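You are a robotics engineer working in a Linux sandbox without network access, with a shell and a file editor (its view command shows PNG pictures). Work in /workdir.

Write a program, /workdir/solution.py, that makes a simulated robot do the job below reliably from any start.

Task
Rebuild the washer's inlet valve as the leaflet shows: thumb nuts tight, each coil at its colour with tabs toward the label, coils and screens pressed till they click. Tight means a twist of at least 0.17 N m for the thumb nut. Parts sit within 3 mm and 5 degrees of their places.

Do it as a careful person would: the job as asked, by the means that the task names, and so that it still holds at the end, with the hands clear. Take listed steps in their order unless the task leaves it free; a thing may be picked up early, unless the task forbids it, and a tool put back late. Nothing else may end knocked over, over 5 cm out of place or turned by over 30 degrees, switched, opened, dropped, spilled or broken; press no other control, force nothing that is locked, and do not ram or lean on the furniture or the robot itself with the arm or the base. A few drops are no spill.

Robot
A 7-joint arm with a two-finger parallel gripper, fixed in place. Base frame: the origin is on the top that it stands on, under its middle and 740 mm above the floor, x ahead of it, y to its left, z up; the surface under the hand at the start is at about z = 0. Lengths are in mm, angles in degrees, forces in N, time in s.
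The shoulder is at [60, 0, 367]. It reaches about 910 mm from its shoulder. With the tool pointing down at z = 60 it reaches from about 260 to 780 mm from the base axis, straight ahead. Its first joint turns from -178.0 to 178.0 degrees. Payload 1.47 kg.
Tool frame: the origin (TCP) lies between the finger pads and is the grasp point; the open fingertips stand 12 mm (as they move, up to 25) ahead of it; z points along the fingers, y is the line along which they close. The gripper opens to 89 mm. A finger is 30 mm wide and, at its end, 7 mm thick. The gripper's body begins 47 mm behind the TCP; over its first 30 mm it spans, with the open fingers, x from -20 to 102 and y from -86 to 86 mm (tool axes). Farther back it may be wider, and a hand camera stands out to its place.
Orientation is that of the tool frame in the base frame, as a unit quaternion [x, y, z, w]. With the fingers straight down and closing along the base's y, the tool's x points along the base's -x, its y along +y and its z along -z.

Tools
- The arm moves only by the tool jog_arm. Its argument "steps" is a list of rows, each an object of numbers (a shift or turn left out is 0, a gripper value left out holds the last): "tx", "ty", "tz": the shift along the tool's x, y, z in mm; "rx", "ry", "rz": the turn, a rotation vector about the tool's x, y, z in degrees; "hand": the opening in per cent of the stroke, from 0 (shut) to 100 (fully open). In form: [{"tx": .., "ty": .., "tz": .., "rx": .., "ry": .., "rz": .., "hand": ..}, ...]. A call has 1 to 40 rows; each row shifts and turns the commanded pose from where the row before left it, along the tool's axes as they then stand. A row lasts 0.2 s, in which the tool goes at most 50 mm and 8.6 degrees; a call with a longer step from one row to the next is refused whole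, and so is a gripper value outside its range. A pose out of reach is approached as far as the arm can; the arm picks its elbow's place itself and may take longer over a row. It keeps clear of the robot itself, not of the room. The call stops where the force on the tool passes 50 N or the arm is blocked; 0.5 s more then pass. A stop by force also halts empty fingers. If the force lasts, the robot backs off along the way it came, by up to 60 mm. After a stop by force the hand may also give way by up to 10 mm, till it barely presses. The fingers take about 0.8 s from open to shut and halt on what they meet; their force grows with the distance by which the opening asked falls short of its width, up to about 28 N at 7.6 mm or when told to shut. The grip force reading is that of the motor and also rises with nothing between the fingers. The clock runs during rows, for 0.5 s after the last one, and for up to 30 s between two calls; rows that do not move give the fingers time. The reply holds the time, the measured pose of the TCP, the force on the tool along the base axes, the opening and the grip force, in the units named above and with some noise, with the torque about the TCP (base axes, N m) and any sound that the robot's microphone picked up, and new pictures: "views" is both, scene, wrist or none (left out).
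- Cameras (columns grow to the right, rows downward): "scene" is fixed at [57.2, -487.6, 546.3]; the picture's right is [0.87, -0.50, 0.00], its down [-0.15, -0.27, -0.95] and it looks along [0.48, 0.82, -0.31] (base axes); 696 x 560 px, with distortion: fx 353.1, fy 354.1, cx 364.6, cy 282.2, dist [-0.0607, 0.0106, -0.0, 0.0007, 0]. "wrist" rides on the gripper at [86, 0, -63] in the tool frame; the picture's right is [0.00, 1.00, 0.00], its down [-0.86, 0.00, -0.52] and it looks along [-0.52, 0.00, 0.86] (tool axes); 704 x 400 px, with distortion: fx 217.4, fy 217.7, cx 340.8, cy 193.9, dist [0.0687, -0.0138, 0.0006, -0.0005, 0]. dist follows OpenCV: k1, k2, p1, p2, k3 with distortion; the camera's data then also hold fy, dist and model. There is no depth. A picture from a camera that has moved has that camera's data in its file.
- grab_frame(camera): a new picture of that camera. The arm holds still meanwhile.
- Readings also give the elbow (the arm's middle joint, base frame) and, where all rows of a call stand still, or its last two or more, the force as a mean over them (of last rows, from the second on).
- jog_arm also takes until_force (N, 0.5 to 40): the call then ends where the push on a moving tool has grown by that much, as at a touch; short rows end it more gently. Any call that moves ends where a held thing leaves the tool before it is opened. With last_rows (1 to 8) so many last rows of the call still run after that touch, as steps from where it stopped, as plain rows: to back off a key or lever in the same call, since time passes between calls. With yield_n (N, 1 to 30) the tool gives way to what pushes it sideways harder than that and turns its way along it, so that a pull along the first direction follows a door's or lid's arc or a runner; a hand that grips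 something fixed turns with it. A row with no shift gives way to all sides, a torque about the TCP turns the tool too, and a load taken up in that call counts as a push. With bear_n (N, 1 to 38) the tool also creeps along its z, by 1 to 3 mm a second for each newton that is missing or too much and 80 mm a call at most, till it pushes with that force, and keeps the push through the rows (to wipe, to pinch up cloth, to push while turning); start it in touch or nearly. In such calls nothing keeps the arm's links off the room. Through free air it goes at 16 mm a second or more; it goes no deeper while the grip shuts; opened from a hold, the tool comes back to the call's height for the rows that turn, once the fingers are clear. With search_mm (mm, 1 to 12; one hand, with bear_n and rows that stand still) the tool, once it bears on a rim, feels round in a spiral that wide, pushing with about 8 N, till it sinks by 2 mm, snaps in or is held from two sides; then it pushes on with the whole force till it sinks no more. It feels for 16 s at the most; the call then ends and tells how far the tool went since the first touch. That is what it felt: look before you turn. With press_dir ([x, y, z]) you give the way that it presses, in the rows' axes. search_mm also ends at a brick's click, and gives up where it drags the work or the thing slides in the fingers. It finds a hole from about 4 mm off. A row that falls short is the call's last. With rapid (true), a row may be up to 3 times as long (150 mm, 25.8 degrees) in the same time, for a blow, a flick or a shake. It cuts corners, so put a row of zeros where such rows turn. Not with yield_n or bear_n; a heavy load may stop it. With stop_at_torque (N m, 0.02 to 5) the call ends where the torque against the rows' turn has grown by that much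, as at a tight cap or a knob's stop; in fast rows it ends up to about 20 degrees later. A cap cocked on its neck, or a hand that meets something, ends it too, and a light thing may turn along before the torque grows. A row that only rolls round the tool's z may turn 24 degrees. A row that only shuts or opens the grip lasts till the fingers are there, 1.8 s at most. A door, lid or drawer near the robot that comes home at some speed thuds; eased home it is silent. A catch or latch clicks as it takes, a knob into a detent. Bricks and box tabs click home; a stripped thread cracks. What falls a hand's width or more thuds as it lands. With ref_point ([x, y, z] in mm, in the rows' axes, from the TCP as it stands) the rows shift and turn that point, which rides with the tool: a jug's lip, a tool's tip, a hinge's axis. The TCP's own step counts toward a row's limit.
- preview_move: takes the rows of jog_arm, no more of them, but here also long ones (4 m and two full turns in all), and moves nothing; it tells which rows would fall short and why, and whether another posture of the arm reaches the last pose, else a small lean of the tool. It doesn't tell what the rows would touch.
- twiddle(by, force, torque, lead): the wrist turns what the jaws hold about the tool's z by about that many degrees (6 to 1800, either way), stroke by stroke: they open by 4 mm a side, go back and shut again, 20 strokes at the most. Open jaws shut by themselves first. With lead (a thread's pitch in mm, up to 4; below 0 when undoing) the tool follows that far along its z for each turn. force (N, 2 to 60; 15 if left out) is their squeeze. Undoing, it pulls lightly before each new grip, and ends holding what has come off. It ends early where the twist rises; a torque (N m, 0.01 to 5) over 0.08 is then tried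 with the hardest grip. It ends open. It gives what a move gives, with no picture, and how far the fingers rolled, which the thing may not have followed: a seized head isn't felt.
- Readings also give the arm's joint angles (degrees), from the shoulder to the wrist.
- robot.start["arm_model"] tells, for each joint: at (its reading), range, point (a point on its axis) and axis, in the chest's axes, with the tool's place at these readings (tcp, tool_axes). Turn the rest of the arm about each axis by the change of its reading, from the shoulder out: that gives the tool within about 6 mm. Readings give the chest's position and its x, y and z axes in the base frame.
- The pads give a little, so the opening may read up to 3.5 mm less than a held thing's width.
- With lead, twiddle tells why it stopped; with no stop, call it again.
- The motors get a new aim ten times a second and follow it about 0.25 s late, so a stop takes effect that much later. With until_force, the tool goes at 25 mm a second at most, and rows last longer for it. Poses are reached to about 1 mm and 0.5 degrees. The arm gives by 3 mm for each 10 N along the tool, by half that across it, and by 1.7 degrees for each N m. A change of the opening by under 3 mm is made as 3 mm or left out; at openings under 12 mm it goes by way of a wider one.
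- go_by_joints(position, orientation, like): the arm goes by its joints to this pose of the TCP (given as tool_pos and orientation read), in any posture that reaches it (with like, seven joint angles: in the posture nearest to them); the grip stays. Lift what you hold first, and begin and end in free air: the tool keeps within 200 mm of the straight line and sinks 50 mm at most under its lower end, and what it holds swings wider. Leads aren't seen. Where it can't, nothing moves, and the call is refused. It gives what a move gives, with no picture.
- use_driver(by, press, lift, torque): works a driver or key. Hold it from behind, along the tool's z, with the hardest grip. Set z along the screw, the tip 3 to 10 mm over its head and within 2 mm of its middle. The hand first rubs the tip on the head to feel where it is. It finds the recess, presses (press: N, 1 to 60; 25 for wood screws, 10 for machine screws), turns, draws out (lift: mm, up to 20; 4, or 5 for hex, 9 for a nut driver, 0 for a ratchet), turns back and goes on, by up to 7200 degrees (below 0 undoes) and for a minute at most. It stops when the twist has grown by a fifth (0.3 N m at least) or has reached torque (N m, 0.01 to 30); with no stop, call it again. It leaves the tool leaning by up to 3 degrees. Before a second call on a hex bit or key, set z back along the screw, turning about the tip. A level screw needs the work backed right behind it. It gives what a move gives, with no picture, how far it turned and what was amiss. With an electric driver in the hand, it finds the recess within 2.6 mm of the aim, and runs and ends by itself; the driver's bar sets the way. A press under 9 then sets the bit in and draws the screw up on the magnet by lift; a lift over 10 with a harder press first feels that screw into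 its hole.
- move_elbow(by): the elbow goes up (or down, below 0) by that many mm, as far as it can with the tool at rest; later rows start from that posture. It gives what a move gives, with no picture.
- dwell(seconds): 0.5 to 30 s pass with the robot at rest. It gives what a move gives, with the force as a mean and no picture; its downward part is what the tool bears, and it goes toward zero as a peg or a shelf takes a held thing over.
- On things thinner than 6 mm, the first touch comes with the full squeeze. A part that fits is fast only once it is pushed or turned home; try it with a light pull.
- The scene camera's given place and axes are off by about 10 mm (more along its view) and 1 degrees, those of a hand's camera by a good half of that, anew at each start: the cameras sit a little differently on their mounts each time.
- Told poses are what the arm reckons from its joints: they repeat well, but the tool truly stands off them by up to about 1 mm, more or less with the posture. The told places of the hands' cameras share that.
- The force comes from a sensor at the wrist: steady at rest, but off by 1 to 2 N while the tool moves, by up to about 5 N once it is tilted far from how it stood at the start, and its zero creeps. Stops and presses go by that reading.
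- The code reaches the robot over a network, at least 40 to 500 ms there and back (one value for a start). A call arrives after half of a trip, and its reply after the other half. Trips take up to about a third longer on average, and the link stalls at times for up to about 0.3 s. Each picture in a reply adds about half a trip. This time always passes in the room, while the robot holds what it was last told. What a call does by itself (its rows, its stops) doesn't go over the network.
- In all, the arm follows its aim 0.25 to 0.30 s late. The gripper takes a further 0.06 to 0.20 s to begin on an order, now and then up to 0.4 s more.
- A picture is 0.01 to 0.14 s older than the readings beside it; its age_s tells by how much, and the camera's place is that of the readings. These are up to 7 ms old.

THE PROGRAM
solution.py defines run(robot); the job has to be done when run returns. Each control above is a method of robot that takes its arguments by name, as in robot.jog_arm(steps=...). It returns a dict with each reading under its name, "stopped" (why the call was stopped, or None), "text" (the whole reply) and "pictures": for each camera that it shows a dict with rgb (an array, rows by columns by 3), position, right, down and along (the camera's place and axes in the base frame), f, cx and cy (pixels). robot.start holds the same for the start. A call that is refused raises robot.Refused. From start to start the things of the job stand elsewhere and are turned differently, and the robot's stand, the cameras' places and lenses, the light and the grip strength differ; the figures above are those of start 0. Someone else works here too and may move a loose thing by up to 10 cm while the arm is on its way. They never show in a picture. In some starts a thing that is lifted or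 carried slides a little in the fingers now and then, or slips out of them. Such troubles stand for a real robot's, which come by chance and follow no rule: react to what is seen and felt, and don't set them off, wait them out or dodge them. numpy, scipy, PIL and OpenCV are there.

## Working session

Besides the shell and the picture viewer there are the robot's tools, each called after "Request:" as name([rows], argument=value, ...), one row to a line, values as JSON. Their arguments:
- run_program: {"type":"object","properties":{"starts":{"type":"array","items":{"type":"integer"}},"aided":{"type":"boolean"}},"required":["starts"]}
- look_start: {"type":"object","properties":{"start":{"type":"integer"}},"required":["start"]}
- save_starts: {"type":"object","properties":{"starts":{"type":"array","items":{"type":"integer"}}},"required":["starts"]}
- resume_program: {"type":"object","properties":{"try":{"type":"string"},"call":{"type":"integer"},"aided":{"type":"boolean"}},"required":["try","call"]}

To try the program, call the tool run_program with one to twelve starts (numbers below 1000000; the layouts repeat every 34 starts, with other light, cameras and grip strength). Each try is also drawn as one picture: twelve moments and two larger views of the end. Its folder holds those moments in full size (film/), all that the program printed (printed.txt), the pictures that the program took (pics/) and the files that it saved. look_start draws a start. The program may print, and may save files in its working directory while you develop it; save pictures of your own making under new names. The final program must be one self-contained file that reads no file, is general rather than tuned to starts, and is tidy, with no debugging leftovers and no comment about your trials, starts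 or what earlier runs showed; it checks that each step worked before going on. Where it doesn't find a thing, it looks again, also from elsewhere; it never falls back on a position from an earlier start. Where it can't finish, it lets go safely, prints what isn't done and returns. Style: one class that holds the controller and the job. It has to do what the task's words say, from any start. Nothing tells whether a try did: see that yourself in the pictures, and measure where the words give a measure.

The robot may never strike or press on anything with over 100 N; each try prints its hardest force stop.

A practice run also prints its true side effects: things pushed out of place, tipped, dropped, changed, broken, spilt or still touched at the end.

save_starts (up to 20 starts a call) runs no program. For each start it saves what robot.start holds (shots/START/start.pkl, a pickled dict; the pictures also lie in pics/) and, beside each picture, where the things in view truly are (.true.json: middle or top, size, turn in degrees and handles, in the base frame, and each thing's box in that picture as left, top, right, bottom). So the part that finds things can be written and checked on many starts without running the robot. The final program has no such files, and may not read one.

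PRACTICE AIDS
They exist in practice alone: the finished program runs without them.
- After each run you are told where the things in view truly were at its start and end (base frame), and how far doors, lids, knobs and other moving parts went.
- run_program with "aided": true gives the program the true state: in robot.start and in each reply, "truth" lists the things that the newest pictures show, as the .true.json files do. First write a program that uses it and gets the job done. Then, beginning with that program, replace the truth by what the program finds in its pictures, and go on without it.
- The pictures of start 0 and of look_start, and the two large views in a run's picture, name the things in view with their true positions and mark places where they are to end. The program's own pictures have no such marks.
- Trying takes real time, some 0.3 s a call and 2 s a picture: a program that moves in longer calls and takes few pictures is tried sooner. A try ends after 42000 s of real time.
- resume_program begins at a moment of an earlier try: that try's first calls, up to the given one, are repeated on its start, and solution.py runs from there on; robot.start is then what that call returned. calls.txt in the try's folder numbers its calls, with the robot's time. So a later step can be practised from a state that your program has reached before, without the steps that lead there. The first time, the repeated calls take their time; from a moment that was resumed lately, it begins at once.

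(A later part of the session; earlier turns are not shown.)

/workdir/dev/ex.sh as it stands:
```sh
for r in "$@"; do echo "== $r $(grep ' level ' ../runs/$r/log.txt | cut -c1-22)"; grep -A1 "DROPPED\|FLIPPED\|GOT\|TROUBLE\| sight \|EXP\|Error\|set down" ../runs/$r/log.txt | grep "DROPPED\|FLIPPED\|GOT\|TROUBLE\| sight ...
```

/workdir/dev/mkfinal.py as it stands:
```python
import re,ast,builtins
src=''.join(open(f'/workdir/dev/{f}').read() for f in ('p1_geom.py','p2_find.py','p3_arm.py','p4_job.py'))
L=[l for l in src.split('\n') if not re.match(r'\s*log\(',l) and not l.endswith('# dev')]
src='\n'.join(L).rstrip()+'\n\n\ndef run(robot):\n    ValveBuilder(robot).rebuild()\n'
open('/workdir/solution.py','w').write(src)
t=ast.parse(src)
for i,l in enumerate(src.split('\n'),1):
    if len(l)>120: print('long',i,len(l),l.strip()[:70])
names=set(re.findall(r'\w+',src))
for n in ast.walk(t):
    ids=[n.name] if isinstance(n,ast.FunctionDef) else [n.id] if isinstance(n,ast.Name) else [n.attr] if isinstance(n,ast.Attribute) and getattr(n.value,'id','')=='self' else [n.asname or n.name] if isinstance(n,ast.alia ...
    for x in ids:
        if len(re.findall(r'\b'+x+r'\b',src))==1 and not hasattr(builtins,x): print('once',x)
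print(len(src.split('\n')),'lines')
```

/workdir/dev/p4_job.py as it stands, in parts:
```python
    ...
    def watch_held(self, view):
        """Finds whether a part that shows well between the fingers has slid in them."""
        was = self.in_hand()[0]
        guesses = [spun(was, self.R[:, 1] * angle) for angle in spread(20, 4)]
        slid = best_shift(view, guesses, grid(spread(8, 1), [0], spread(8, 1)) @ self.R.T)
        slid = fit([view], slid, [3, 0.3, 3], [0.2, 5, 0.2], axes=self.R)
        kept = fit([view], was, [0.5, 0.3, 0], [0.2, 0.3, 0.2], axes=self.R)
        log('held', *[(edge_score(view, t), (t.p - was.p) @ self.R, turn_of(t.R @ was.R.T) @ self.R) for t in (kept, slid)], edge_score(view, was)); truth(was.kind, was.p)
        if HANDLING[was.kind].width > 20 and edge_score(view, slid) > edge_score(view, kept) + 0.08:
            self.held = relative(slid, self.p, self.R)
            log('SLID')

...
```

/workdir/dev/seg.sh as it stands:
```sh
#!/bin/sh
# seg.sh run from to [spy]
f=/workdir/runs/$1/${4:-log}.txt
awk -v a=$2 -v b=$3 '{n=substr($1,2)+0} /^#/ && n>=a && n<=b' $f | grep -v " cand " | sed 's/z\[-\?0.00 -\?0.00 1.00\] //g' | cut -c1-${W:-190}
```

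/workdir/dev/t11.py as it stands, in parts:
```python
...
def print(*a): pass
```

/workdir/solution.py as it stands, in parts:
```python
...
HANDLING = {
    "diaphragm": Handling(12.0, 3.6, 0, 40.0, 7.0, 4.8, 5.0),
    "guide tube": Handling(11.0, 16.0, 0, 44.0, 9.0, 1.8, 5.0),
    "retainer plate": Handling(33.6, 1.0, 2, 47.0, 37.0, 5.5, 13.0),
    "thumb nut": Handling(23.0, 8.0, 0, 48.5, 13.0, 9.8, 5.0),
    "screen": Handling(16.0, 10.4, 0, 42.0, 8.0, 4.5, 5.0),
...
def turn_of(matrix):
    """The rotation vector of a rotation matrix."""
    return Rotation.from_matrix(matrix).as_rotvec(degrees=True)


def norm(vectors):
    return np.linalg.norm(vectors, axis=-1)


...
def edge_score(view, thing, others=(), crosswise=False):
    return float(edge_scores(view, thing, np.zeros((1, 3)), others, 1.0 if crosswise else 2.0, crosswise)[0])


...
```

Request:
run_program(starts=[249,238,234,231,248,228], aided=true)

```text
start 249: the program ran to its end; ended at 914 s after 348 calls; force stops 0; side effects: none; picture: runs/041_start249/film.png
truly, at the start (base frame, mm): inlet valve body middle [397.0, 348.0, 25.0], turned 11.0 degrees; diaphragm middle [137.0, 272.0, 6.0], turned 13.0 degrees; guide tube middle [124.0, 326.0, 19.0], turned 13.0 degrees; diaphragm middle [190.0, 285.0, 6.0], turned 13.0 degrees; guide tube middle [178.0, 338.0, 19.0], turned 13.0 degrees; diaphragm middle [244.0, 297.0, 6.0], turned 13.0 degrees; guide tube middle [231.0, 351.0, 19.0], turned 13.0 degrees; retainer plate middle [630.0, 505.0, 11.0], turned 14.0 degrees; thumb nut middle [610.0, 443.0, 8.0], turned 14.0 degrees; thumb nut middle [678.0, 460.0, 8.0], turned 14.0 degrees; red coil middle [721.0, 414.0, 17.0], turned 14.0 degrees; yellow coil middle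 [595.0, 382.0, 17.0], turned 14.0 degrees; blue coil middle [658.0, 398.0, 17.0], turned 14.0 degrees; inlet screen middle [136.0, 385.0, 11.0], turned 13.0 degrees; inlet screen middle [194.0, 399.0, 11.0], turned 13.0 degrees; diaphragm tray middle [178.0, 338.0, -1.0], turned 13.0 degrees
truly, at the end (base frame, mm): inlet valve body middle [397.0, 348.0, 25.0], turned 11.0 degrees; guide tube middle [398.0, 343.0, 58.0], turned -36.0 degrees; guide tube middle [438.0, 350.0, 58.0], turned -2.0 degrees; guide tube middle [359.0, 336.0, 58.0], turned -5.0 degrees; retainer plate middle [398.0, 344.0, 45.0], turned 11.0 degrees; thumb nut middle [477.0, 358.0, 52.0], turned 98.0 degrees; thumb nut middle [320.0, 328.0, 52.0], turned 2.0 degrees; red coil middle [721.0, 414.0, 17.0], turned 14.0 degrees; yellow coil middle [595.0, 382.0, 17.0], turned 14.0 degrees; blue coil middle [658.0, 398.0, 17.0], turned 14.0 degrees; inlet screen middle [136.0, 385.0, 11.0], turned 13.0 degrees; inlet screen middle [194.0, 399.0, 11.0], turned 13.0 degrees; coil tray middle [644.0, 451.0, 1.0], turned 14.0 degrees; small red t-shirt middle [487.0, 656.0, 25.0], its own corners (two of the hem, then the upper outer ends) [[468.0, 685.0, 3.0], [468.0, 658.0, -4.0], [416.0, 580.0, -5.0], [578.0, 706.0, -4.0]], the middle of its top edge [513.0, 618.0, -4.0], 22% lying open; diaphragm tray middle [178.0, 338.0, -1.0], turned 13.0 degrees
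Not done, as test. Still to be fitted: screen, screen, red coil, yellow coil, blue coil.

start 238: the program ran to its end; ended at 883 s after 350 calls; force stops 0; side effects: none; picture: runs/041_start238/film.png
truly, at the start (base frame, mm): inlet valve body middle [487.0, 269.0, 21.0], turned -173.0 degrees; diaphragm middle [193.0, 231.0, 2.0], turned -2.0 degrees; guide tube middle [195.0, 286.0, 16.0], turned -2.0 degrees; diaphragm middle [248.0, 229.0, 2.0], turned -2.0 degrees; guide tube middle [250.0, 284.0, 16.0], turned -2.0 degrees; diaphragm middle [303.0, 227.0, 2.0], turned -2.0 degrees; guide tube middle [305.0, 282.0, 16.0], turned -2.0 degrees; retainer plate middle [736.0, 323.0, 8.0], turned -2.0 degrees; thumb nut middle [699.0, 269.0, 4.0], turned -2.0 degrees; thumb nut middle [769.0, 267.0, 4.0], turned -2.0 degrees; red coil middle [798.0, 211.0, 14.0], turned -2.0 degrees; yellow coil middle [668.0, 215.0, 14.0], turned -2.0 degrees; blue coil middle [733.0, 213.0, 14.0], turned -2.0 degrees; inlet screen middle [221.0, 340.0, 7.0], turned -2.0 degrees; inlet screen middle [281.0, 338.0, 7.0], turned -2.0 degrees
truly, at the end (base frame, mm): inlet valve body middle [487.0, 269.0, 21.0], turned -173.0 degrees; guide tube middle [447.0, 268.0, 55.0], turned -25.0 degrees; guide tube middle [487.0, 273.0, 55.0], turned -24.0 degrees; guide tube middle [527.0, 279.0, 55.0], turned -24.0 degrees; retainer plate middle [488.0, 274.0, 42.0], turned 8.0 degrees; thumb nut middle [407.0, 263.0, 48.0], turned -20.0 degrees; thumb nut middle [566.0, 284.0, 48.0], turned -47.0 degrees; red coil middle [798.0, 211.0, 14.0], turned -2.0 degrees; yellow coil middle [668.0, 215.0, 14.0], turned -2.0 degrees; blue coil middle [733.0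, 213.0, 14.0], turned -2.0 degrees; inlet screen middle [222.0, 340.0, 7.0], turned -2.0 degrees; inlet screen middle [281.0, 338.0, 7.0], turned -2.0 degrees; diaphragm tray middle [250.0, 284.0, -5.0], turned -2.0 degrees; inlet valve leaflet middle [284.0, 536.0, 124.0], turned -10.0 degrees; small red t-shirt middle [631.0, 511.0, 21.0], its own corners (two of the hem, then the upper outer ends) [[620.0, 543.0, -1.0], [613.0, 518.0, -8.0], [543.0, 455.0, -8.0], [731.0, 535.0, -7.0]], the middle of its top edge [646.0, 466.0, -7.0], 22% lying open; coil tray middle [734.0, 268.0, -3.0], turned -2.0 degrees
Not done, as test. Still to be fitted: screen, screen, red coil, yellow coil, blue coil.

start 234: the program ran to its end; ended at 1661 s after 654 calls; force stops 0; side effects: none; picture: runs/041_start234/film.png
truly, at the start (base frame, mm): inlet valve body middle [216.0, 496.0, 23.0], turned 114.0 degrees; diaphragm middle [86.0, 764.0, 4.0], turned -78.0 degrees; guide tube middle [140.0, 775.0, 18.0], turned -78.0 degrees; diaphragm middle [97.0, 710.0, 4.0], turned -78.0 degrees; guide tube middle [151.0, 721.0, 18.0], turned -78.0 degrees; diaphragm middle [108.0, 656.0, 4.0], turned -78.0 degrees; guide tube middle [162.0, 667.0, 18.0], turned -78.0 degrees; retainer plate middle [311.0, 252.0, 10.0], turned -82.0 degrees; thumb nut middle [252.0, 279.0, 6.0], turned -82.0 degrees; thumb nut middle [262.0, 209.0, 6.0], turned -82.0 degrees; red coil middle [212.0, 172.0, 16.0], turned -82.0 degrees; yellow coil middle [193.0, 300.0, 16.0], turned -82.0 degrees; blue coil middle [203.0, 236.0, 16.0], turned -82.0 degrees; inlet screen middle [199.0, 761.0, 9.0], turned -78.0 degrees; inlet screen middle [211.0, 702.0, 9.0], turned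 -78.0 degrees; diaphragm tray middle [151.0, 721.0, -3.0], turned -78.0 degrees
truly, at the end (base frame, mm): inlet valve body middle [215.0, 496.0, 23.0], turned 114.0 degrees; guide tube middle [204.0, 534.0, 57.0], turned -55.0 degrees; guide tube middle [220.0, 498.0, 57.0], turned -84.0 degrees; guide tube middle [236.0, 461.0, 57.0], turned -86.0 degrees; retainer plate middle [220.0, 497.0, 44.0], turned -67.0 degrees; thumb nut middle [252.0, 424.0, 50.0], turned 73.0 degrees; thumb nut middle [188.0, 571.0, 50.0], turned 73.0 degrees; red coil middle [212.0, 159.0, 16.0], turned -85.0 degrees; yellow coil middle [192.0, 294.0, 16.0], turned -82.0 degrees; blue coil middle [202.0, 230.0, 16.0], turned -82.0 degrees; inlet screen middle [199.0, 762.0, 9.0], turned -78.0 degrees; inlet screen middle [211.0, 703.0, 9.0], turned -78.0 degrees; diaphragm tray middle [151.0, 721.0, -3.0], turned -78.0 degrees; inlet valve leaflet middle [393.0, 828.0, 125.0], turned -80.0 degrees; small red t-shirt middle [461.0, 403.0, 23.0], its own corners (two of the hem, then the upper outer ends) [[489.0, 420.0, 1.0], [463.0, 422.0, -6.0], [386.0, 476.0, -6.0], [507.0, 311.0, -6.0]], the middle of its top edge [421.0, 378.0, -6.0], 22% lying open; coil tray middle [256.0, 238.0, -1.0], turned -82.0 degrees
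Trouble: the thumb nut can't be brought over its seat.
Trouble: the thumb nut isn't on its seat.
Trouble: the thumb nut isn't where it was.
Trouble: the thumb nut isn't in the fingers.
Not done, as test. Still to be fitted: screen, screen, red coil, yellow coil, blue coil.

start 231: the program ran to its end; ended at 964 s after 374 calls; force stops 0; side effects: none; picture: runs/041_start231/film.png
truly, at the start (base frame, mm): inlet valve body middle [354.0, 329.0, 30.0], turned -84.0 degrees; diaphragm middle [111.0, 265.0, 11.0], turned 15.0 degrees; guide tube middle [97.0, 318.0, 25.0], turned 15.0 degrees; diaphragm middle [165.0, 279.0, 11.0], turned 15.0 degrees; guide tube middle [151.0, 332.0, 25.0], turned 15.0 degrees; diaphragm middle [218.0, 293.0, 11.0], turned 15.0 degrees; guide tube middle [204.0, 346.0, 25.0], turned 15.0 degrees; retainer plate middle [605.0, 509.0, 17.0], turned 15.0 degrees; thumb nut middle [586.0, 447.0, 13.0], turned 15.0 degrees; thumb nut middle [653.0, 465.0, 13.0], turned 15.0 degrees; red coil middle [696.0, 419.0, 23.0], turned 15.0 degrees; yellow coil middle [571.0, 386.0, 23.0], turned 15.0 degrees; blue coil middle [634.0, 403.0, 23.0], turned 15.0 degrees; inlet screen middle [107.0, 378.0, 16.0], turned 15.0 degrees; inlet screen middle [166.0, 393.0, 16.0], turned 15.0 degrees
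truly, at the end (base frame, mm): inlet valve body middle [354.0, 329.0, 30.0], turned -84.0 degrees; guide tube middle [353.0, 288.0, 64.0], turned -9.0 degrees; guide tube middle [348.0, 327.0, 64.0], turned -9.0 degrees; guide tube middle [344.0, 368.0, 64.0], turned -8.0 degrees; retainer plate middle [349.0, 328.0, 51.0], turned 96.0 degrees; thumb nut middle [340.0, 408.0, 57.0], turned 30.0 degrees; thumb nut middle [357.0, 249.0, 57.0], turned 79.0 degrees; red coil middle [696.0, 419.0, 23.0], turned 15.0 degrees; yellow coil middle [571.0, 386.0, 23.0], turned 15.0 degrees; blue coil middle [634.0, 403.0, 23.0], turned 15.0 degrees; inlet screen middle [107.0, 378.0, 16.0], turned 15.0 degrees; inlet screen middle [165.0, 393.0, 16.0], turned 15.0 degrees; diaphragm tray middle [150.0, 332.0, 4.0], turned 15.0 degrees; coil tray middle [620.0, 456.0, 6.0], turned 15.0 degrees
Trouble: the retainer plate isn't in the fingers.
Trouble: the thumb nut isn't where it was.
Not done, as test. Still to be fitted: screen, screen, red coil, yellow coil, blue coil.

start 248: the program ran to its end; ended at 876 s after 352 calls; force stops 0; side effects: none; picture: runs/041_start248/film.png
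truly, at the start (base frame, mm): inlet valve body middle [465.0, 236.0, 26.0], turned -135.0 degrees; diaphragm middle [185.0, 151.0, 7.0], turned 6.0 degrees; guide tube middle [179.0, 206.0, 20.0], turned 6.0 degrees; diaphragm middle [240.0, 157.0, 7.0], turned 6.0 degrees; guide tube middle [234.0, 211.0, 20.0], turned 6.0 degrees; diaphragm middle [294.0, 162.0, 7.0], turned 6.0 degrees; guide tube middle [289.0, 217.0, 20.0], turned 6.0 degrees; retainer plate middle [713.0, 328.0, 12.0], turned 8.0 degrees; thumb nut middle [686.0, 269.0, 9.0], turned 8.0 degrees; thumb nut middle [755.0, 278.0, 9.0], turned 8.0 degrees; red coil middle [792.0, 227.0, 18.0], turned 8.0 degrees; yellow coil middle [663.0, 210.0, 18.0], turned 8.0 degrees; blue coil middle [728.0, 219.0, 18.0], turned 8.0 degrees; inlet screen middle [199.0, 263.0, 12.0], turned 6.0 degrees; inlet screen middle [258.0, 269.0, 12.0], turned 6.0 degrees; inlet valve leaflet middle [111.0, 451.0, 128.0], turned 10.0 degrees
truly, at the end (base frame, mm): inlet valve body middle [465.0, 236.0, 26.0], turned -135.0 degrees; guide tube middle [433.0, 210.0, 59.0], turned 21.0 degrees; guide tube middle [461.0, 239.0, 59.0], turned -8.0 degrees; guide tube middle [489.0, 267.0, 59.0], turned -9.0 degrees; retainer plate middle [461.0, 238.0, 46.0], turned 45.0 degrees; thumb nut middle [405.0, 182.0, 53.0], turned -25.0 degrees; thumb nut middle [517.0, 296.0, 53.0], turned 29.0 degrees; red coil middle [792.0, 227.0, 18.0], turned 8.0 degrees; yellow coil middle [663.0, 210.0, 18.0], turned 8.0 degrees; blue coil middle [728.0, 219.0, 18.0], turned 8.0 degrees; inlet screen middle [199.0, 263.0, 12.0], turned 6.0 degrees; inlet screen middle [258.0, 269.0, 12.0], turned 6.0 degrees; diaphragm tray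 middle [234.0, 211.0, 0.0], turned 6.0 degrees; coil tray middle [721.0, 273.0, 2.0], turned 8.0 degrees; small red t-shirt middle [582.0, 487.0, 26.0], its own corners (two of the hem, then the upper outer ends) [[567.0, 517.0, 4.0], [563.0, 491.0, -3.0], [502.0, 420.0, -4.0], [678.0, 524.0, -3.0]], the middle of its top edge [603.0, 445.0, -3.0], 22% lying open; inlet valve leaflet middle [111.0, 451.0, 128.0], turned 10.0 degrees
Not done, as test. Still to be fitted: screen, screen, red coil, yellow coil, blue coil.

start 228: the program ran to its end; ended at 945 s after 352 calls; force stops 0; side effects: none; picture: runs/041_start228/film.png
truly, at the start (base frame, mm): inlet valve body middle [472.0, 218.0, 25.0], turned 95.0 degrees; diaphragm middle [191.0, 211.0, 6.0], turned -3.0 degrees; guide tube middle [194.0, 266.0, 20.0], turned -3.0 degrees; diaphragm middle [246.0, 208.0, 6.0], turned -3.0 degrees; guide tube middle [249.0, 263.0, 20.0], turned -3.0 degrees; diaphragm middle [301.0, 205.0, 6.0], turned -3.0 degrees; guide tube middle [304.0, 260.0, 20.0], turned -3.0 degrees; retainer plate middle [730.0, 288.0, 12.0], turned 1.0 degrees; thumb nut middle [697.0, 232.0, 8.0], turned 1.0 degrees; thumb nut middle [767.0, 234.0, 8.0], turned 1.0 degrees; red coil middle [798.0, 179.0, 18.0], turned 1.0 degrees; yellow coil middle [668.0, 176.0, 18.0], turned 1.0 degrees; blue coil middle [733.0, 178.0, 18.0], turned 1.0 degrees; inlet screen middle [222.0, 320.0, 11.0], turned -3.0 degrees; inlet screen middle [282.0, 316.0, 11.0], turned -3.0 degrees; diaphragm tray middle [249.0, 263.0, -1.0], turned -3.0 degrees
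truly, at the end (base frame, mm): inlet valve body middle [471.0, 218.0, 25.0], turned 95.0 degrees; guide tube middle [477.0, 218.0, 59.0], turned -58.0 degrees; guide tube middle [473.0, 258.0, 59.0], turned 5.0 degrees; guide tube middle [480.0, 178.0, 59.0], turned -27.0 degrees; retainer plate middle [476.0, 218.0, 46.0], turned 95.0 degrees; thumb nut middle [469.0, 298.0, 52.0], turned 52.0 degrees; thumb nut middle [484.0, 139.0, 52.0], turned 10.0 degrees; red coil middle [798.0, 179.0, 18.0], turned 1.0 degrees; yellow coil middle [668.0, 176.0, 18.0], turned 1.0 degrees; blue coil middle [733.0, 178.0, 18.0], turned 1.0 degrees; inlet screen middle [222.0, 320.0, 11.0], turned -3.0 degrees; inlet screen middle [282.0, 316.0, 11.0], turned -3.0 degrees; diaphragm tray middle [249.0, 263.0, -1.0], turned -3.0 degrees; small red t-shirt middle [635.0, 482.0, 25.0], its own corners (two of the hem, then the upper outer ends) [[625.0, 515.0, 3.0], [617.0, 490.0, -4.0], [546.0, 429.0, -4.0], [736.0, 504.0, -4.0]], the middle of its top edge [649.0, 438.0, -4.0], 22% lying open; coil tray middle [732.0, 233.0, 1.0], turned 1.0 degrees; inlet valve leaflet middle [219.0, 545.0, 127.0], turned -5.0 degrees
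Not done, as test. Still to be fitted: screen, screen, red coil, yellow coil, blue coil.
```

```bash
cd /workdir/runs; for s in 249 238 234 231 248 228; do echo "== $s"; grep -E "=====|TROUBLE| grip " 041_start$s/log.txt | python3 -c "
import sys,re,math
o=[]
for l in sys.stdin:
    n=l.split()[0]
    if '=====' in l: o.append('| '+l.split()[2][:4])
    elif 'TROUBLE' in l: o.append(n+'!'+l.split()[-1])
    else: o.append('%.0f'%math.degrees(math.acos(-float(l.split()[-1][:-1]))))
print(' '.join(o))"; done; cd ../dev; a=$(grep -m1 "===== thumb" ../runs/041_start234/log.txt | cut -d' ' -f1 | tr -d '#'); W=130 ./seg.sh 041_start234 $a 700 | grep -E "=====|TROUBLE|set down|sight |lower|twiddle|seat " | head -70;  W=190 ./seg.sh 041_start234 $((a+12)) $((a+32)) spy
```

```text
== 249
| diap 0 | diap 0 | diap 0 | guid 0 | guid 0 | guid 0 | reta 14 | thum 24 | thum 36
== 238
| diap 0 | diap 0 | diap 0 | guid 0 | guid 0 | guid 0 | reta 11 | thum 24 | thum 36 30 36
== 234
== 231
| diap 0 | diap 0 | diap 0 | guid 0 | guid 0 | guid 0 | reta 11 #257!fingers | reta 8 | thum 24 #293!was | thum 24 | thum 36
== 248
| diap 0 | diap 0 | diap 8 | guid 0 | guid 0 | guid 0 | reta 8 | thum 24 | thum 36
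== 228
| diap 0 | diap 0 | diap 0 | guid 0 | guid 0 | guid 0 | reta 8 | thum 24 | thum 36
#272 seat retainer plate 0.67 [] 0.44 0.66
#272 ===== thumb nut -80.00 54.77
#279 sight 0.82 <thumb nut [251.89 279.43 -1.76] t0 yaw-0.0> False
#292 TROUBLE the thumb nut can't be brought over its seat
#293 ===== thumb nut -80.00 55.73
#359 set down <thumb nut [230.77 199.53 -0.94] t0 yaw-0.1>
#373 sight 0.84 <thumb nut [266.70 209.49 -1.76] t0 yaw-0.0> False
#394 lower [-0.08 0.26 7.78] (-0.30, 0.40, -0.10) None
#402 twiddle the grip shut on nothing 230.00 [-0.75 8.39 6.78] None
#403 twiddle the jaws are shut, and hold nothing 0.00 [-0.75 8.39 6.78] None
#404 twiddle the jaws are shut, and hold nothing 0.00 [-0.75 8.39 6.78] None
#405 twiddle the jaws are shut, and hold nothing 0.00 [-0.75 8.39 6.78] None
#406 twiddle the jaws are shut, and hold nothing 0.00 [-0.75 8.39 6.78] None
#407 twiddle the jaws are shut, and hold nothing 0.00 [-0.75 8.39 6.78] None
#410 seat thumb nut 0.08 (0.72) 0.55 1.36
#414 seat thumb nut 0.23 (0.00) 0.22 0.17
#418 seat thumb nut 0.23 (0.00) 1.40 0.68
#422 seat thumb nut 0.07 (0.11) 0.26 0.12
#422 TROUBLE the thumb nut isn't on its seat
#423 ===== thumb nut -80.00 70.91
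#435 seat thumb nut -0.08 (0.56) 0.97 0.16
#439 seat thumb nut 0.22 (0.00) 1.00 0.81
#443 seat thumb nut 0.22 (0.11) 0.97 0.27
#447 seat thumb nut 0.13 (0.39) 0.72 0.12
#454 sight 0.44 <thumb nut [253.09 385.35 14.84] t179 yaw-90.0> False
#461 sight 0.41 <thumb nut [192.67 300.17 15.10] t180 yaw-90.0> True
#461 TROUBLE the thumb nut isn't where it was
#462 ===== thumb nut -80.00 93.45
#474 seat thumb nut -0.08 (0.56) 1.42 0.36
#478 seat thumb nut 0.23 (0.06) 0.86 0.32
#482 seat thumb nut 0.20 (0.11) 0.87 0.13
#486 seat thumb nut 0.12 (0.00) 0.75 0.27
#493 sight 0.95 <thumb nut [231.35 199.98 -1.76] t0 yaw-0.0> False
#511 lower [-0.57 -0.11 4.93] (-0.80, 0.40, 0.00) None
#519 twiddle None 1080.00 [-0.11 -0.07 -1.92] None
#520 twiddle None 980.00 [-0.71 -0.37 -4.62] None
#521 twiddle the twist at the wrist rose to the torque asked for 128.00 [-0.31 0.03 -5.12] None
#524 seat thumb nut 0.67 (1.00) 0.44 1.03
#524 ===== thumb nut 80.00 114.80
#531 sight 0.40 <thumb nut [256.23 379.02 14.00] t178 yaw-0.0> False
#545 set down <thumb nut [252.04 279.49 19.49] t92 yaw-115.2>
#562 sight 0.77 <thumb nut [246.89 277.36 9.06] t90 yaw-42.8> False
#573 set down <thumb nut [256.36 378.86 1.19] t10 yaw150.2>
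#586 sight 0.75 <thumb nut [259.29 379.82 -1.84] t0 yaw0.0> False
#593 sight 0.64 <thumb nut [257.94 378.20 -1.84] t0 yaw0.0> False
#620 lower [-3.57 -0.26 4.30] (-3.80, -2.80, 7.00) None
#622 TROUBLE the thumb nut isn't in the fingers
#623 ===== thumb nut 80.00 204.34
#635 seat thumb nut 0.61 (0.78) 0.61 1.70
#647 twiddle None 1080.00 [0.76 0.54 -1.52] None
#648 twiddle None 980.00 [0.26 0.34 -3.52] None
#649 twiddle the twist at the wrist rose to the torque asked for 113.00 [0.46 0.54 -3.82] None
#652 seat thumb nut 0.68 (0.95) 0.75 2.29
#284 553.2 jog_arm until_force=5 n=1 tx=-0.1 ty=-0.03 tz=0.29 -> [249.8, 269.8, 32.3] F[-0.6, 0.2, -0.3] T[-0.01, -0.09, -0.04] w38.6 g0.1  
#285 555.2 jog_arm n=1 hand=16 -> [249.7, 269.9, 32.3] F[-0.7, 0.4, -0.1] T[-0.04, -0.11, -0.05] w22.6 g27.0  
#286 557.1 jog_arm until_force=7 n=5 tz=-20.0 -> [247.2, 262.3, 50.6] F[-0.5, 0.4, -0.8] T[-0.04, -0.07, -0.05] w22.6 g27.3  
#287 560.0 jog_arm n=5 tz=-145.25 -> [231.9, 204.5, 183.2] F[-0.6, 0.2, -0.6] T[-0.02, -0.09, -0.05] w22.6 g27.6  
#288 go_by_joints p=[241.21 395.24 183.24] REFUSED it found no way there; nothing moved
#289 569.2 jog_arm until_force=8 n=40 tx=80.15 tz=-180.02 -> [232.1, 204.3, 380.8] F[-0.8, 0.2, -0.7] T[-0.01, -0.12, -0.06] w22.6 g27.6  
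#290 570.9 jog_arm until_force=8 n=4 tx=8.01 tz=-18.0 -> [232.5, 204.2, 400.2] F[-0.7, 0.5, -0.8] T[-0.03, -0.1, -0.07] w22.6 g27.0  
#291 go_by_joints p=[254.66 411.31 143.24] REFUSED it found no way there; nothing moved
#292 go_by_joints p=[241.38 416.18 143.24] REFUSED it found no way there; nothing moved
#293 572.6 jog_arm views=wrist n=1 -> [232.6, 204.1, 399.9] F[-0.5, 0.5, -0.7] T[-0.05, -0.06, -0.05] w22.6 g27.3  
#294 575.6 jog_arm until_force=7 n=10 tz=-45.0 -> [228.1, 186.8, 440.9] F[-0.6, 0.3, -0.5] T[-0.03, -0.08, -0.06] w22.6 g27.6  
#295 go_by_joints p=[218.57 260.39 143.24] REFUSED it found no way there; nothing moved
#296 go_by_joints p=[252.02 241.08 143.24] REFUSED it found no way there; nothing moved
#297 go_by_joints p=[213.40 279.70 143.24] REFUSED it found no way there; nothing moved
#298 go_by_joints p=[107.58 618.30 143.24] REFUSED it found no way there; nothing moved
#299 go_by_joints p=[88.27 623.47 143.24] REFUSED it found no way there; nothing moved
#300 go_by_joints p=[126.89 623.47 143.24] REFUSED it found no way there; nothing moved
#301 go_by_joints p=[161.44 629.18 143.24] REFUSED it found no way there; nothing moved
#302 go_by_joints p=[142.13 634.35 143.24] REFUSED it found no way there; nothing moved
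#303 go_by_joints p=[180.75 634.35 143.24] REFUSED it found no way there; nothing moved
#304 go_by_joints p=[96.24 671.70 143.24] REFUSED it found no way there; nothing movedTraceback (most recent call last):
  File "<string>", line 8, in <module>
    else: o.append('%.0f'%math.degrees(math.acos(-float(l.split()[-1][:-1]))))
                                                  ~~~~~^^^^^^^^^^^^^^^^^^^^
ValueError: could not convert string to float: 'Non'
```

```bash
cd /workdir/dev; W=260 ./seg.sh 041_start234 272 278 spy | grep go_by;  W=260 ./seg.sh 041_start234 304 362 spy | grep -v REFUSED; W=260 ./seg.sh 041_start234 304 362 spy | grep -c REFUSED; cd ../runs; grep -c REFUSED 0{2[3-9],30,38,40,41}_*/spy.txt | grep -v ":0" | tr '\n' ' '; cd ../dev; W=200 ./seg.sh 041_start234 373 402 | grep -v " valve "; W=200 ./seg.sh 041_start234 393 402 spy
```

```text
#274 539.8 go_by_joints p=[236.73 220.47 143.24] -> [236.5, 220.3, 143.8] F[-1.0, 0.4, -0.2] T[-0.04, -0.15, -0.07] w49.1 g0.0   J[59.7, -14.3, 2.2, 171.4, 95.2, 6.0, -107.2]
#355 606.5 jog_arm until_force=4 n=40 tx=-40.48 tz=90.92 -> [228.3, 187.8, 340.5] F[-1.0, 0.3, -0.4] T[-0.04, -0.13, -0.07] w22.6 g27.7  
#356 615.4 jog_arm until_force=4 n=40 tx=-40.48 tz=90.92 -> [228.3, 188.3, 240.4] F[-0.6, 0.3, -0.5] T[-0.04, -0.09, -0.05] w22.6 g27.7  
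#357 624.5 jog_arm until_force=4 n=40 tx=-40.48 tz=90.92 -> [228.6, 189.3, 139.9] F[-0.7, 0.4, -0.5] T[-0.04, -0.09, -0.05] w22.6 g27.1  
#358 633.5 jog_arm until_force=4 n=40 tx=-40.48 tz=90.92 -> [228.6, 190.3, 40.3] F[-0.5, 0.4, -0.7] T[-0.04, -0.06, -0.05] w22.6 g27.4  
#359 635.3 jog_arm until_force=4 n=20 tx=-20.24 tz=45.46 -> [228.1, 189.8, 31.9] F[-0.4, 0.4, -0.1] T[0.0, -0.08, -0.04] w22.6 g27.2 stopped in row 5: force 
#360 636.4 jog_arm views=wrist n=1 -> [228.9, 190.6, 31.9] F[-0.6, 0.2, -0.6] T[-0.02, -0.09, -0.05] w22.6 g27.9  
#361 637.9 jog_arm n=1 hand=37 -> [228.8, 190.5, 31.9] F[-0.5, 0.2, -0.3] T[0.0, -0.06, -0.04] w32.8 g0.0  
#362 640.2 jog_arm until_force=7 n=7 tz=-30.0 -> [225.0, 178.4, 59.1] F[-0.8, 0.1, -0.5] T[0.03, -0.11, -0.07] w32.8 g0.0  
51
024_start175/spy.txt:1 024_start178/spy.txt:1 025_start180/spy.txt:16 025_start183/spy.txt:1 025_start185/spy.txt:1 038_start241/spy.txt:2 040_start228/spy.txt:6 040_start231/spy.txt:4 040_start234/spy.txt:2 040_start238/spy.txt:4 040_start248/spy.txt:1 040_start249/spy.txt:1 041_start231/spy.txt:1 041_start234/spy.txt:66 041_start248/spy.txt:1 041_start249/spy.txt:1 #373 sight 0.84 <thumb nut [266.70 209.49 -1.76] t0 yaw-0.0> False
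#375 sighted <thumb nut [266.51 209.61 -1.40] t0 yaw-0.0>
#375       TRUE thumb nut [266.0, 209.0, 6.0] y-77.0 t0 [-2.0, 15.0]
#377 sighted <thumb nut [266.41 209.67 -0.71] t0 yaw-0.0>
#377       TRUE thumb nut [266.0, 209.0, 6.0] y-77.0 t0 [-2.0, 15.0]
#384 held (0.42, [0.27 0.02 -0.00], [0.00 -0.01 0.00]) (0.58, [-2.88 -0.12 1.28], [-0.00 -11.85 -0.00]) 0.40
#384       TRUE thumb nut [253.0, 425.0, 108.0] y-172.0 t0 [100.0, 117.0]
#384 SLID
#386 held (0.46, [0.20 0.02 -0.00], [0.00 -0.00 0.00]) (0.60, [-6.54 0.08 0.51], [0.00 -11.50 0.00]) 0.47
#386       TRUE thumb nut [252.0, 425.0, 74.0] y-173.0 t12 [64.0, 85.0]
#386 SLID
#388 held (0.56, [0.41 -0.10 -0.00], [-0.00 -0.02 -0.00]) (0.79, [7.87 0.02 -4.12], [0.00 10.58 0.00]) 0.36
#388       TRUE thumb nut [252.0, 427.0, 79.0] y-175.0 t23 [66.0, 92.0]
#388 SLID
#390 held (0.36, [-0.64 0.06 0.00], [0.00 0.01 0.00]) (0.55, [-8.15 -0.01 3.98], [0.00 -12.11 0.00]) 0.27
#390       TRUE thumb nut [252.0, 426.0, 70.0] y-175.0 t13 [59.0, 81.0]
#390 SLID
#392 held (0.80, [-0.04 -0.09 0.00], [-0.00 0.01 -0.00]) (0.87, [5.16 0.05 -0.88], [-0.00 11.81 -0.00]) 0.79
#392       TRUE thumb nut [252.0, 427.0, 80.0] y-176.0 t25 [67.0, 92.0]
#394 lower [-0.08 0.26 7.78] (-0.30, 0.40, -0.10) None
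#394 height 7.78
#402 twiddle the grip shut on nothing 230.00 [-0.75 8.39 6.78] None
#393 706.2 jog_arm until_force=6 n=1 tx=-0.05 ty=0.21 tz=-0.06 -> [251.2, 407.6, 98.4] F[-0.8, 0.6, -1.0] T[0.01, -0.09, -0.09] w22.6 g27.6  
#394 709.8 jog_arm until_force=4 n=18 tx=-20.39 ty=-0.02 tz=17.7 -> [251.5, 407.6, 82.9] F[-0.3, 0.4, -0.1] T[-0.01, -0.08, -0.08] w22.6 g27.5 stopped in row 14: force 
#395 711.3 jog_arm n=1 hand=37 -> [251.4, 407.7, 82.8] F[-0.7, 0.4, -0.6] T[0.03, -0.09, -0.09] w32.8 g0.2  
#396 713.3 jog_arm until_force=7 n=6 tz=-30.0 -> [250.2, 384.7, 102.6] F[-0.7, 0.6, -0.7] T[0.02, -0.07, -0.1] w32.8 g0.1  
#397 715.0 jog_arm n=2 tx=30.71 ty=0.03 tz=-26.67 -> [250.4, 384.7, 142.9] F[-0.9, 0.7, -0.7] T[0.02, -0.1, -0.11] w32.8 g0.2  
#398 718.7 go_by_joints p=[252.45 424.91 143.24] -> [252.2, 425.1, 143.6] F[-0.3, 0.2, 0.2] T[-0.05, -0.05, 0.0] w32.8 g0.0   J[64.4, 17.0, 1.2, 129.2, -0.6, 33.9, -79.4]
#399 719.7 jog_arm n=1 tz=8.02 -> [252.5, 424.9, 135.5] F[-0.6, -0.1, 0.4] T[0.01, -0.1, -0.01] w32.8 g0.1  
#400 720.8 jog_arm views=wrist n=1 -> [252.4, 424.7, 135.3] F[-0.6, 0.1, 0.2] T[-0.02, -0.1, -0.01] w32.8 g0.1  
#401 724.8 jog_arm until_force=4 n=14 tx=0.87 ty=-0.21 tz=55.0 rz=0.1 -> [251.6, 426.1, 81.3] F[0.0, 0.4, 1.2] T[0.03, -0.07, -0.02] w32.8 g0.5  
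#402 746.0 twiddle by=1080 lead=0.8 torque=0.24 force=15 -> [251.7, 433.3, 87.0] F[-0.6, -0.1, 0.3] T[0.02, -0.1, 0.0] w0.0 g22.7 the grip shut on nothing {'fingers rolled': 230.0, 'strokes': 2} J[66.
```

```bash
cd /workdir/runs; for f in $(grep -l SLID 0{2[0-9],30,40,41}_*/log.txt); do grep -B2 SLID $f | grep -v "SLID\|^--" | paste - - | sed "s/^/${f%%\/*} /; s/ \+/ /g; s/, \[[^]]*\], \[[^]]*\])/)/; s/#[0-9]* TRUE//; s/\[[-0-9., ]*\] y[-0-9.]*//" | cut -c1-150; done; cat 0{2[3-9],30}_*/log.txt | grep -A1 " held " | grep -c "TRUE thumb nut"
```

```text
020_start115 #505 held (0.26) (0.62, [-0.40 -0.17 4.35], [-0.03 0.69 0.03]) 0.24	 yellow coil  t0 [102.0, 138.0]
020_start115 #554 held (0.54) (0.65, [-1.59 -0.07 3.59], [-0.01 0.01 0.01]) 0.42	 blue coil  t0 [104.0, 140.0]
020_start118 #323 held (0.27) (0.45, [-4.79 0.01 -1.60], [0.00 -21.05 0.00]) 0.27	 thumb nut  t90 [107.0, 135.0]
020_start119 #240 held (0.43) (0.69, [-1.02 0.06 3.54], [-0.01 -0.37 -0.12]) 0.43	 retainer plate  t0 [101.0, 110.0]
020_start119 #305 held (0.67) (0.80, [-0.54 0.07 2.84], [0.01 1.20 -0.00]) 0.11	 thumb nut  t1 [102.0, 119.0]
023_start163 #257 held (0.65) (0.73, [0.07 -0.15 1.33], [-0.00 -0.52 0.04]) 0.64	 retainer plate  t1 [86.0, 96.0]
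023_start163 #517 held (0.19) (0.66, [-0.48 0.00 4.47], [-0.00 -0.27 -0.00]) 0.18	 blue coil  t0 [100.0, 136.0]
023_start165 #333 held (-0.05) (0.76, [-2.63 0.13 5.41], [0.01 -0.97 0.00]) -0.03	 thumb nut  t0 [101.0, 118.0]
023_start166 #254 held (0.54) (0.72, [-0.41 -0.11 2.33], [0.00 0.14 -0.12]) 0.46	 retainer plate  t0 [103.0, 111.0]
023_start166 #425 held (0.25) (0.66, [-0.96 0.02 6.50], [0.01 0.29 -0.00]) 0.22	 red coil  t1 [99.0, 136.0]
024_start170 #518 held (0.36) (0.61, [-1.36 0.23 4.13], [-0.02 0.30 0.01]) 0.25	 red coil  t1 [101.0, 137.0]
024_start170 #590 held (0.09) (0.69, [-0.46 0.09 4.39], [-0.00 0.46 0.00]) 0.09	 blue coil  t0 [102.0, 138.0]
024_start178 #299 held (0.39) (0.71, [4.01 -0.13 0.19], [0.01 -0.21 0.04]) 0.36	 retainer plate  t0 [101.0, 109.0]
025_start183 #1162 held (0.56) (0.67, [-1.50 -0.09 3.97], [0.01 0.92 -0.01]) 0.46	 red coil  t0 [102.0, 138.0]
025_start184 #516 held (0.44) (0.71, [0.73 -0.29 3.35], [-0.01 -0.67 0.01]) 0.44	 retainer plate  t0 [101.0, 109.0]
025_start185 #1204 held (0.16) (0.35, [-13.97 -0.01 5.51], [-0.01 -20.16 0.02]) 0.17	 blue coil  t25 [95.0, 142.0]
025_start185 #1206 held (0.23) (0.32, [-0.82 0.12 -7.01], [-0.01 -14.86 0.02]) 0.23	 blue coil  t11 [91.0, 132.0]
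025_start185 #1208 held (0.27) (0.41, [-9.71 -0.37 3.28], [-0.02 -9.04 -0.01]) 0.26	 blue coil  t17 [83.0, 128.0]
027_start210 #510 held (0.67) (0.75, [-1.68 0.21 1.08], [0.01 0.86 0.00]) 0.63	 blue coil  t0 [92.0, 128.0]
027_start213 #500 held (0.23) (0.71, [-1.27 0.21 5.32], [0.02 -0.05 -0.00]) 0.18	 yellow coil  t0 [103.0, 139.0]
030_start215 #253 held (0.62) (0.70, [-1.41 0.06 4.21], [0.01 -2.28 -0.04]) 0.59	 retainer plate  t1 [94.0, 105.0]
030_start218 #466 held (0.56) (0.70, [-1.26 0.01 3.28], [-0.00 0.06 0.01]) 0.42	 red coil  t0 [105.0, 141.0]
030_start219 #249 held (0.59) (0.68, [0.69 -0.15 0.30], [0.02 -0.58 0.13]) 0.58	 retainer plate  t0 [90.0, 99.0]
030_start224 #291 held (0.36) (0.51, [-0.87 -0.06 1.45], [0.01 4.06 -0.02]) 0.35	 retainer plate  t4 [97.0, 118.0]
030_start224 #572 held (0.49) (0.73, [-1.05 0.08 3.61], [0.04 -0.25 -0.01]) 0.30	 blue coil  t0 [103.0, 139.0]
040_start228 #516 held (0.62) (0.72, [0.85 -0.52 -1.99], [-0.02 -5.32 -0.01]) 0.50	 thumb nut  t0 [66.0, 83.0]
040_start228 #636 held (0.52) (0.64, [-5.33 0.07 1.47], [-0.00 -7.50 0.02]) 0.50	 red coil  t0 [88.0, 124.0]
040_start228 #746 held (0.51) (0.59, [-5.37 0.09 1.68], [-0.01 -7.38 0.04]) 0.47	 blue coil  t0 [88.0, 124.0]
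040_start234 #743 held (0.38) (0.60, [-5.68 0.04 0.36], [0.00 -14.71 0.00]) 0.39	 thumb nut  t0 [63.0, 80.0]
040_start238 #363 held (0.65) (0.77, [-4.57 -0.16 -1.37], [-0.01 -16.42 -0.01]) 0.62	 thumb nut  t0 [98.0, 115.0]
040_start238 #365 held (0.61) (0.70, [1.57 -0.10 3.33], [-0.00 12.28 -0.00]) 0.61	 thumb nut  t16 [59.0, 84.0]
040_start238 #552 held (0.37) (0.51, [-5.45 -0.10 1.77], [-0.01 -6.16 -0.00]) 0.36	 blue coil  t0 [98.0, 134.0]
040_start248 #418 held (0.66) (0.75, [-0.35 -0.05 -0.23], [-0.00 -3.32 -0.00]) 0.65	 thumb nut  t0 [102.0, 119.0]
041_start228 #293 held (0.56) (0.64, [-0.86 0.22 -3.41], [0.01 -15.81 0.01]) 0.53	 thumb nut  t0 [102.0, 119.0]
041_start231 #354 held (0.59) (0.68, [-4.16 -0.36 -0.48], [-0.01 -13.12 -0.01]) 0.57	 thumb nut  t2 [105.0, 123.0]
041_start234 #384 held (0.42) (0.58, [-2.88 -0.12 1.28], [-0.00 -11.85 -0.00]) 0.40	 thumb nut  t0 [100.0, 117.0]
041_start234 #386 held (0.46) (0.60, [-6.54 0.08 0.51], [0.00 -11.50 0.00]) 0.47	 thumb nut  t12 [64.0, 85.0]
041_start234 #388 held (0.56) (0.79, [7.87 0.02 -4.12], [0.00 10.58 0.00]) 0.36	 thumb nut  t23 [66.0, 92.0]
041_start234 #390 held (0.36) (0.55, [-8.15 -0.01 3.98], [0.00 -12.11 0.00]) 0.27	 thumb nut  t13 [59.0, 81.0]
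041_start234 #606 held (0.42) (0.54, [-6.62 -0.06 3.79], [-0.00 -11.17 -0.00]) 0.38	 thumb nut  t2 [61.0, 79.0]
041_start234 #616 held (0.55) (0.63, [2.67 -0.16 2.35], [-0.00 11.28 -0.00]) 0.54	 thumb nut  t11 [66.0, 87.0]
041_start238 #330 held (0.68) (0.78, [-3.59 -0.10 -1.66], [-0.00 -14.49 -0.00]) 0.67	 thumb nut  t0 [98.0, 115.0]
041_start248 #289 held (0.46) (0.58, [-0.19 -0.06 -2.97], [-0.00 -11.81 -0.00]) 0.46	 thumb nut  t0 [102.0, 120.0]
186
```

```bash
cd /workdir/dev; cat > e49.py <<'E'
s=open('p4_job.py').read()
for old,new in [('''        """Finds whether a part that shows well between the fingers has slid in them."""''',
'''        """Finds whether a part that shows well between the fingers has slid in them. A turn takes more proof."""'''),
('''        if HANDLING[was.kind].width > 20 and edge_score(view, slid) > edge_score(view, kept) + 0.08:
''','''        proof = np.clip(0.025 * norm(turn_of(slid.R @ was.R.T)), 0.08, 0.25)
        if HANDLING[was.kind].width > 20 and edge_score(view, slid) > edge_score(view, kept) + proof:
''')]:
    assert old in s; s=s.replace(old,new)
open('p4_job.py','w').write(s)
E
python3 e49.py; python3 mkfinal.py && cp ../solution.py final_v4.py && diff final_v3.py final_v4.py; grep -n "log(\|truth\|# dev\|open(" ../solution.py
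```

```text
1448 lines
92a93,94
> # The leans at which a standing part is gripped: as a rule, and where it's out of reach at those.
> GRIP_LEANS = (range(-27, 28, 3), range(-39, -27, 3))
1019c1021,1024
<         """Where the TCP goes to grip a standing part, offset from the pads' middle toward their low corners."""
---
>         """Where the TCP goes to grip a standing part, offset from the pads' middle toward their low corners.
> 
>         A leaning hand stays higher for the sake of those corners, but less so at a nut, whose head is low.
>         """
1021c1026
<         corner_drop = min(9.5, 15 - offset) * abs(R[2, 0] / R[2, 2])
---
>         corner_drop = min(4.5 if part.kind == "thumb nut" else 9.5, 15 - offset) * abs(R[2, 0] / R[2, 2])
1054,1060c1059,1066
<         poses = []
<         for yaw, lean in product(yaws, spread(27, 3)):
<             R = tool_axes(yaw, lean)
<             poses.append((self.grip_point(part, R, 9 * (part.kind in FLANGED and abs(lean) > 7)), R, 0))
<         for p, R in chain(self.ranked(poses, handling.width + 16), self.ranked(poses, handling.width + 7)):
<             if next(self.placings(relative(part, p, R), self.on_valve(seat)), None):
<                 yield p, R
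---
>         for leans, play in product(GRIP_LEANS, (16, 7)):
>             poses = []
>             for yaw, lean in product(yaws, leans):
>                 R = tool_axes(yaw, lean)
>                 poses.append((self.grip_point(part, R, 9 * (part.kind in FLANGED and abs(lean) > 7)), R, 0))
>             for p, R in self.ranked(poses, handling.width + play):
>                 if next(self.placings(relative(part, p, R), self.on_valve(seat)), None):
>                     yield p, R
1219c1225
<         """Finds whether a part that shows well between the fingers has slid in them."""
---
>         """Finds whether a part that shows well between the fingers has slid in them. A turn takes more proof."""
1225c1231,1232
<         if HANDLING[was.kind].width > 20 and edge_score(view, slid) > edge_score(view, kept) + 0.08:
---
>         proof = np.clip(0.025 * norm(turn_of(slid.R @ was.R.T)), 0.08, 0.25)
>         if HANDLING[was.kind].width > 20 and edge_score(view, slid) > edge_score(view, kept) + proof:
```

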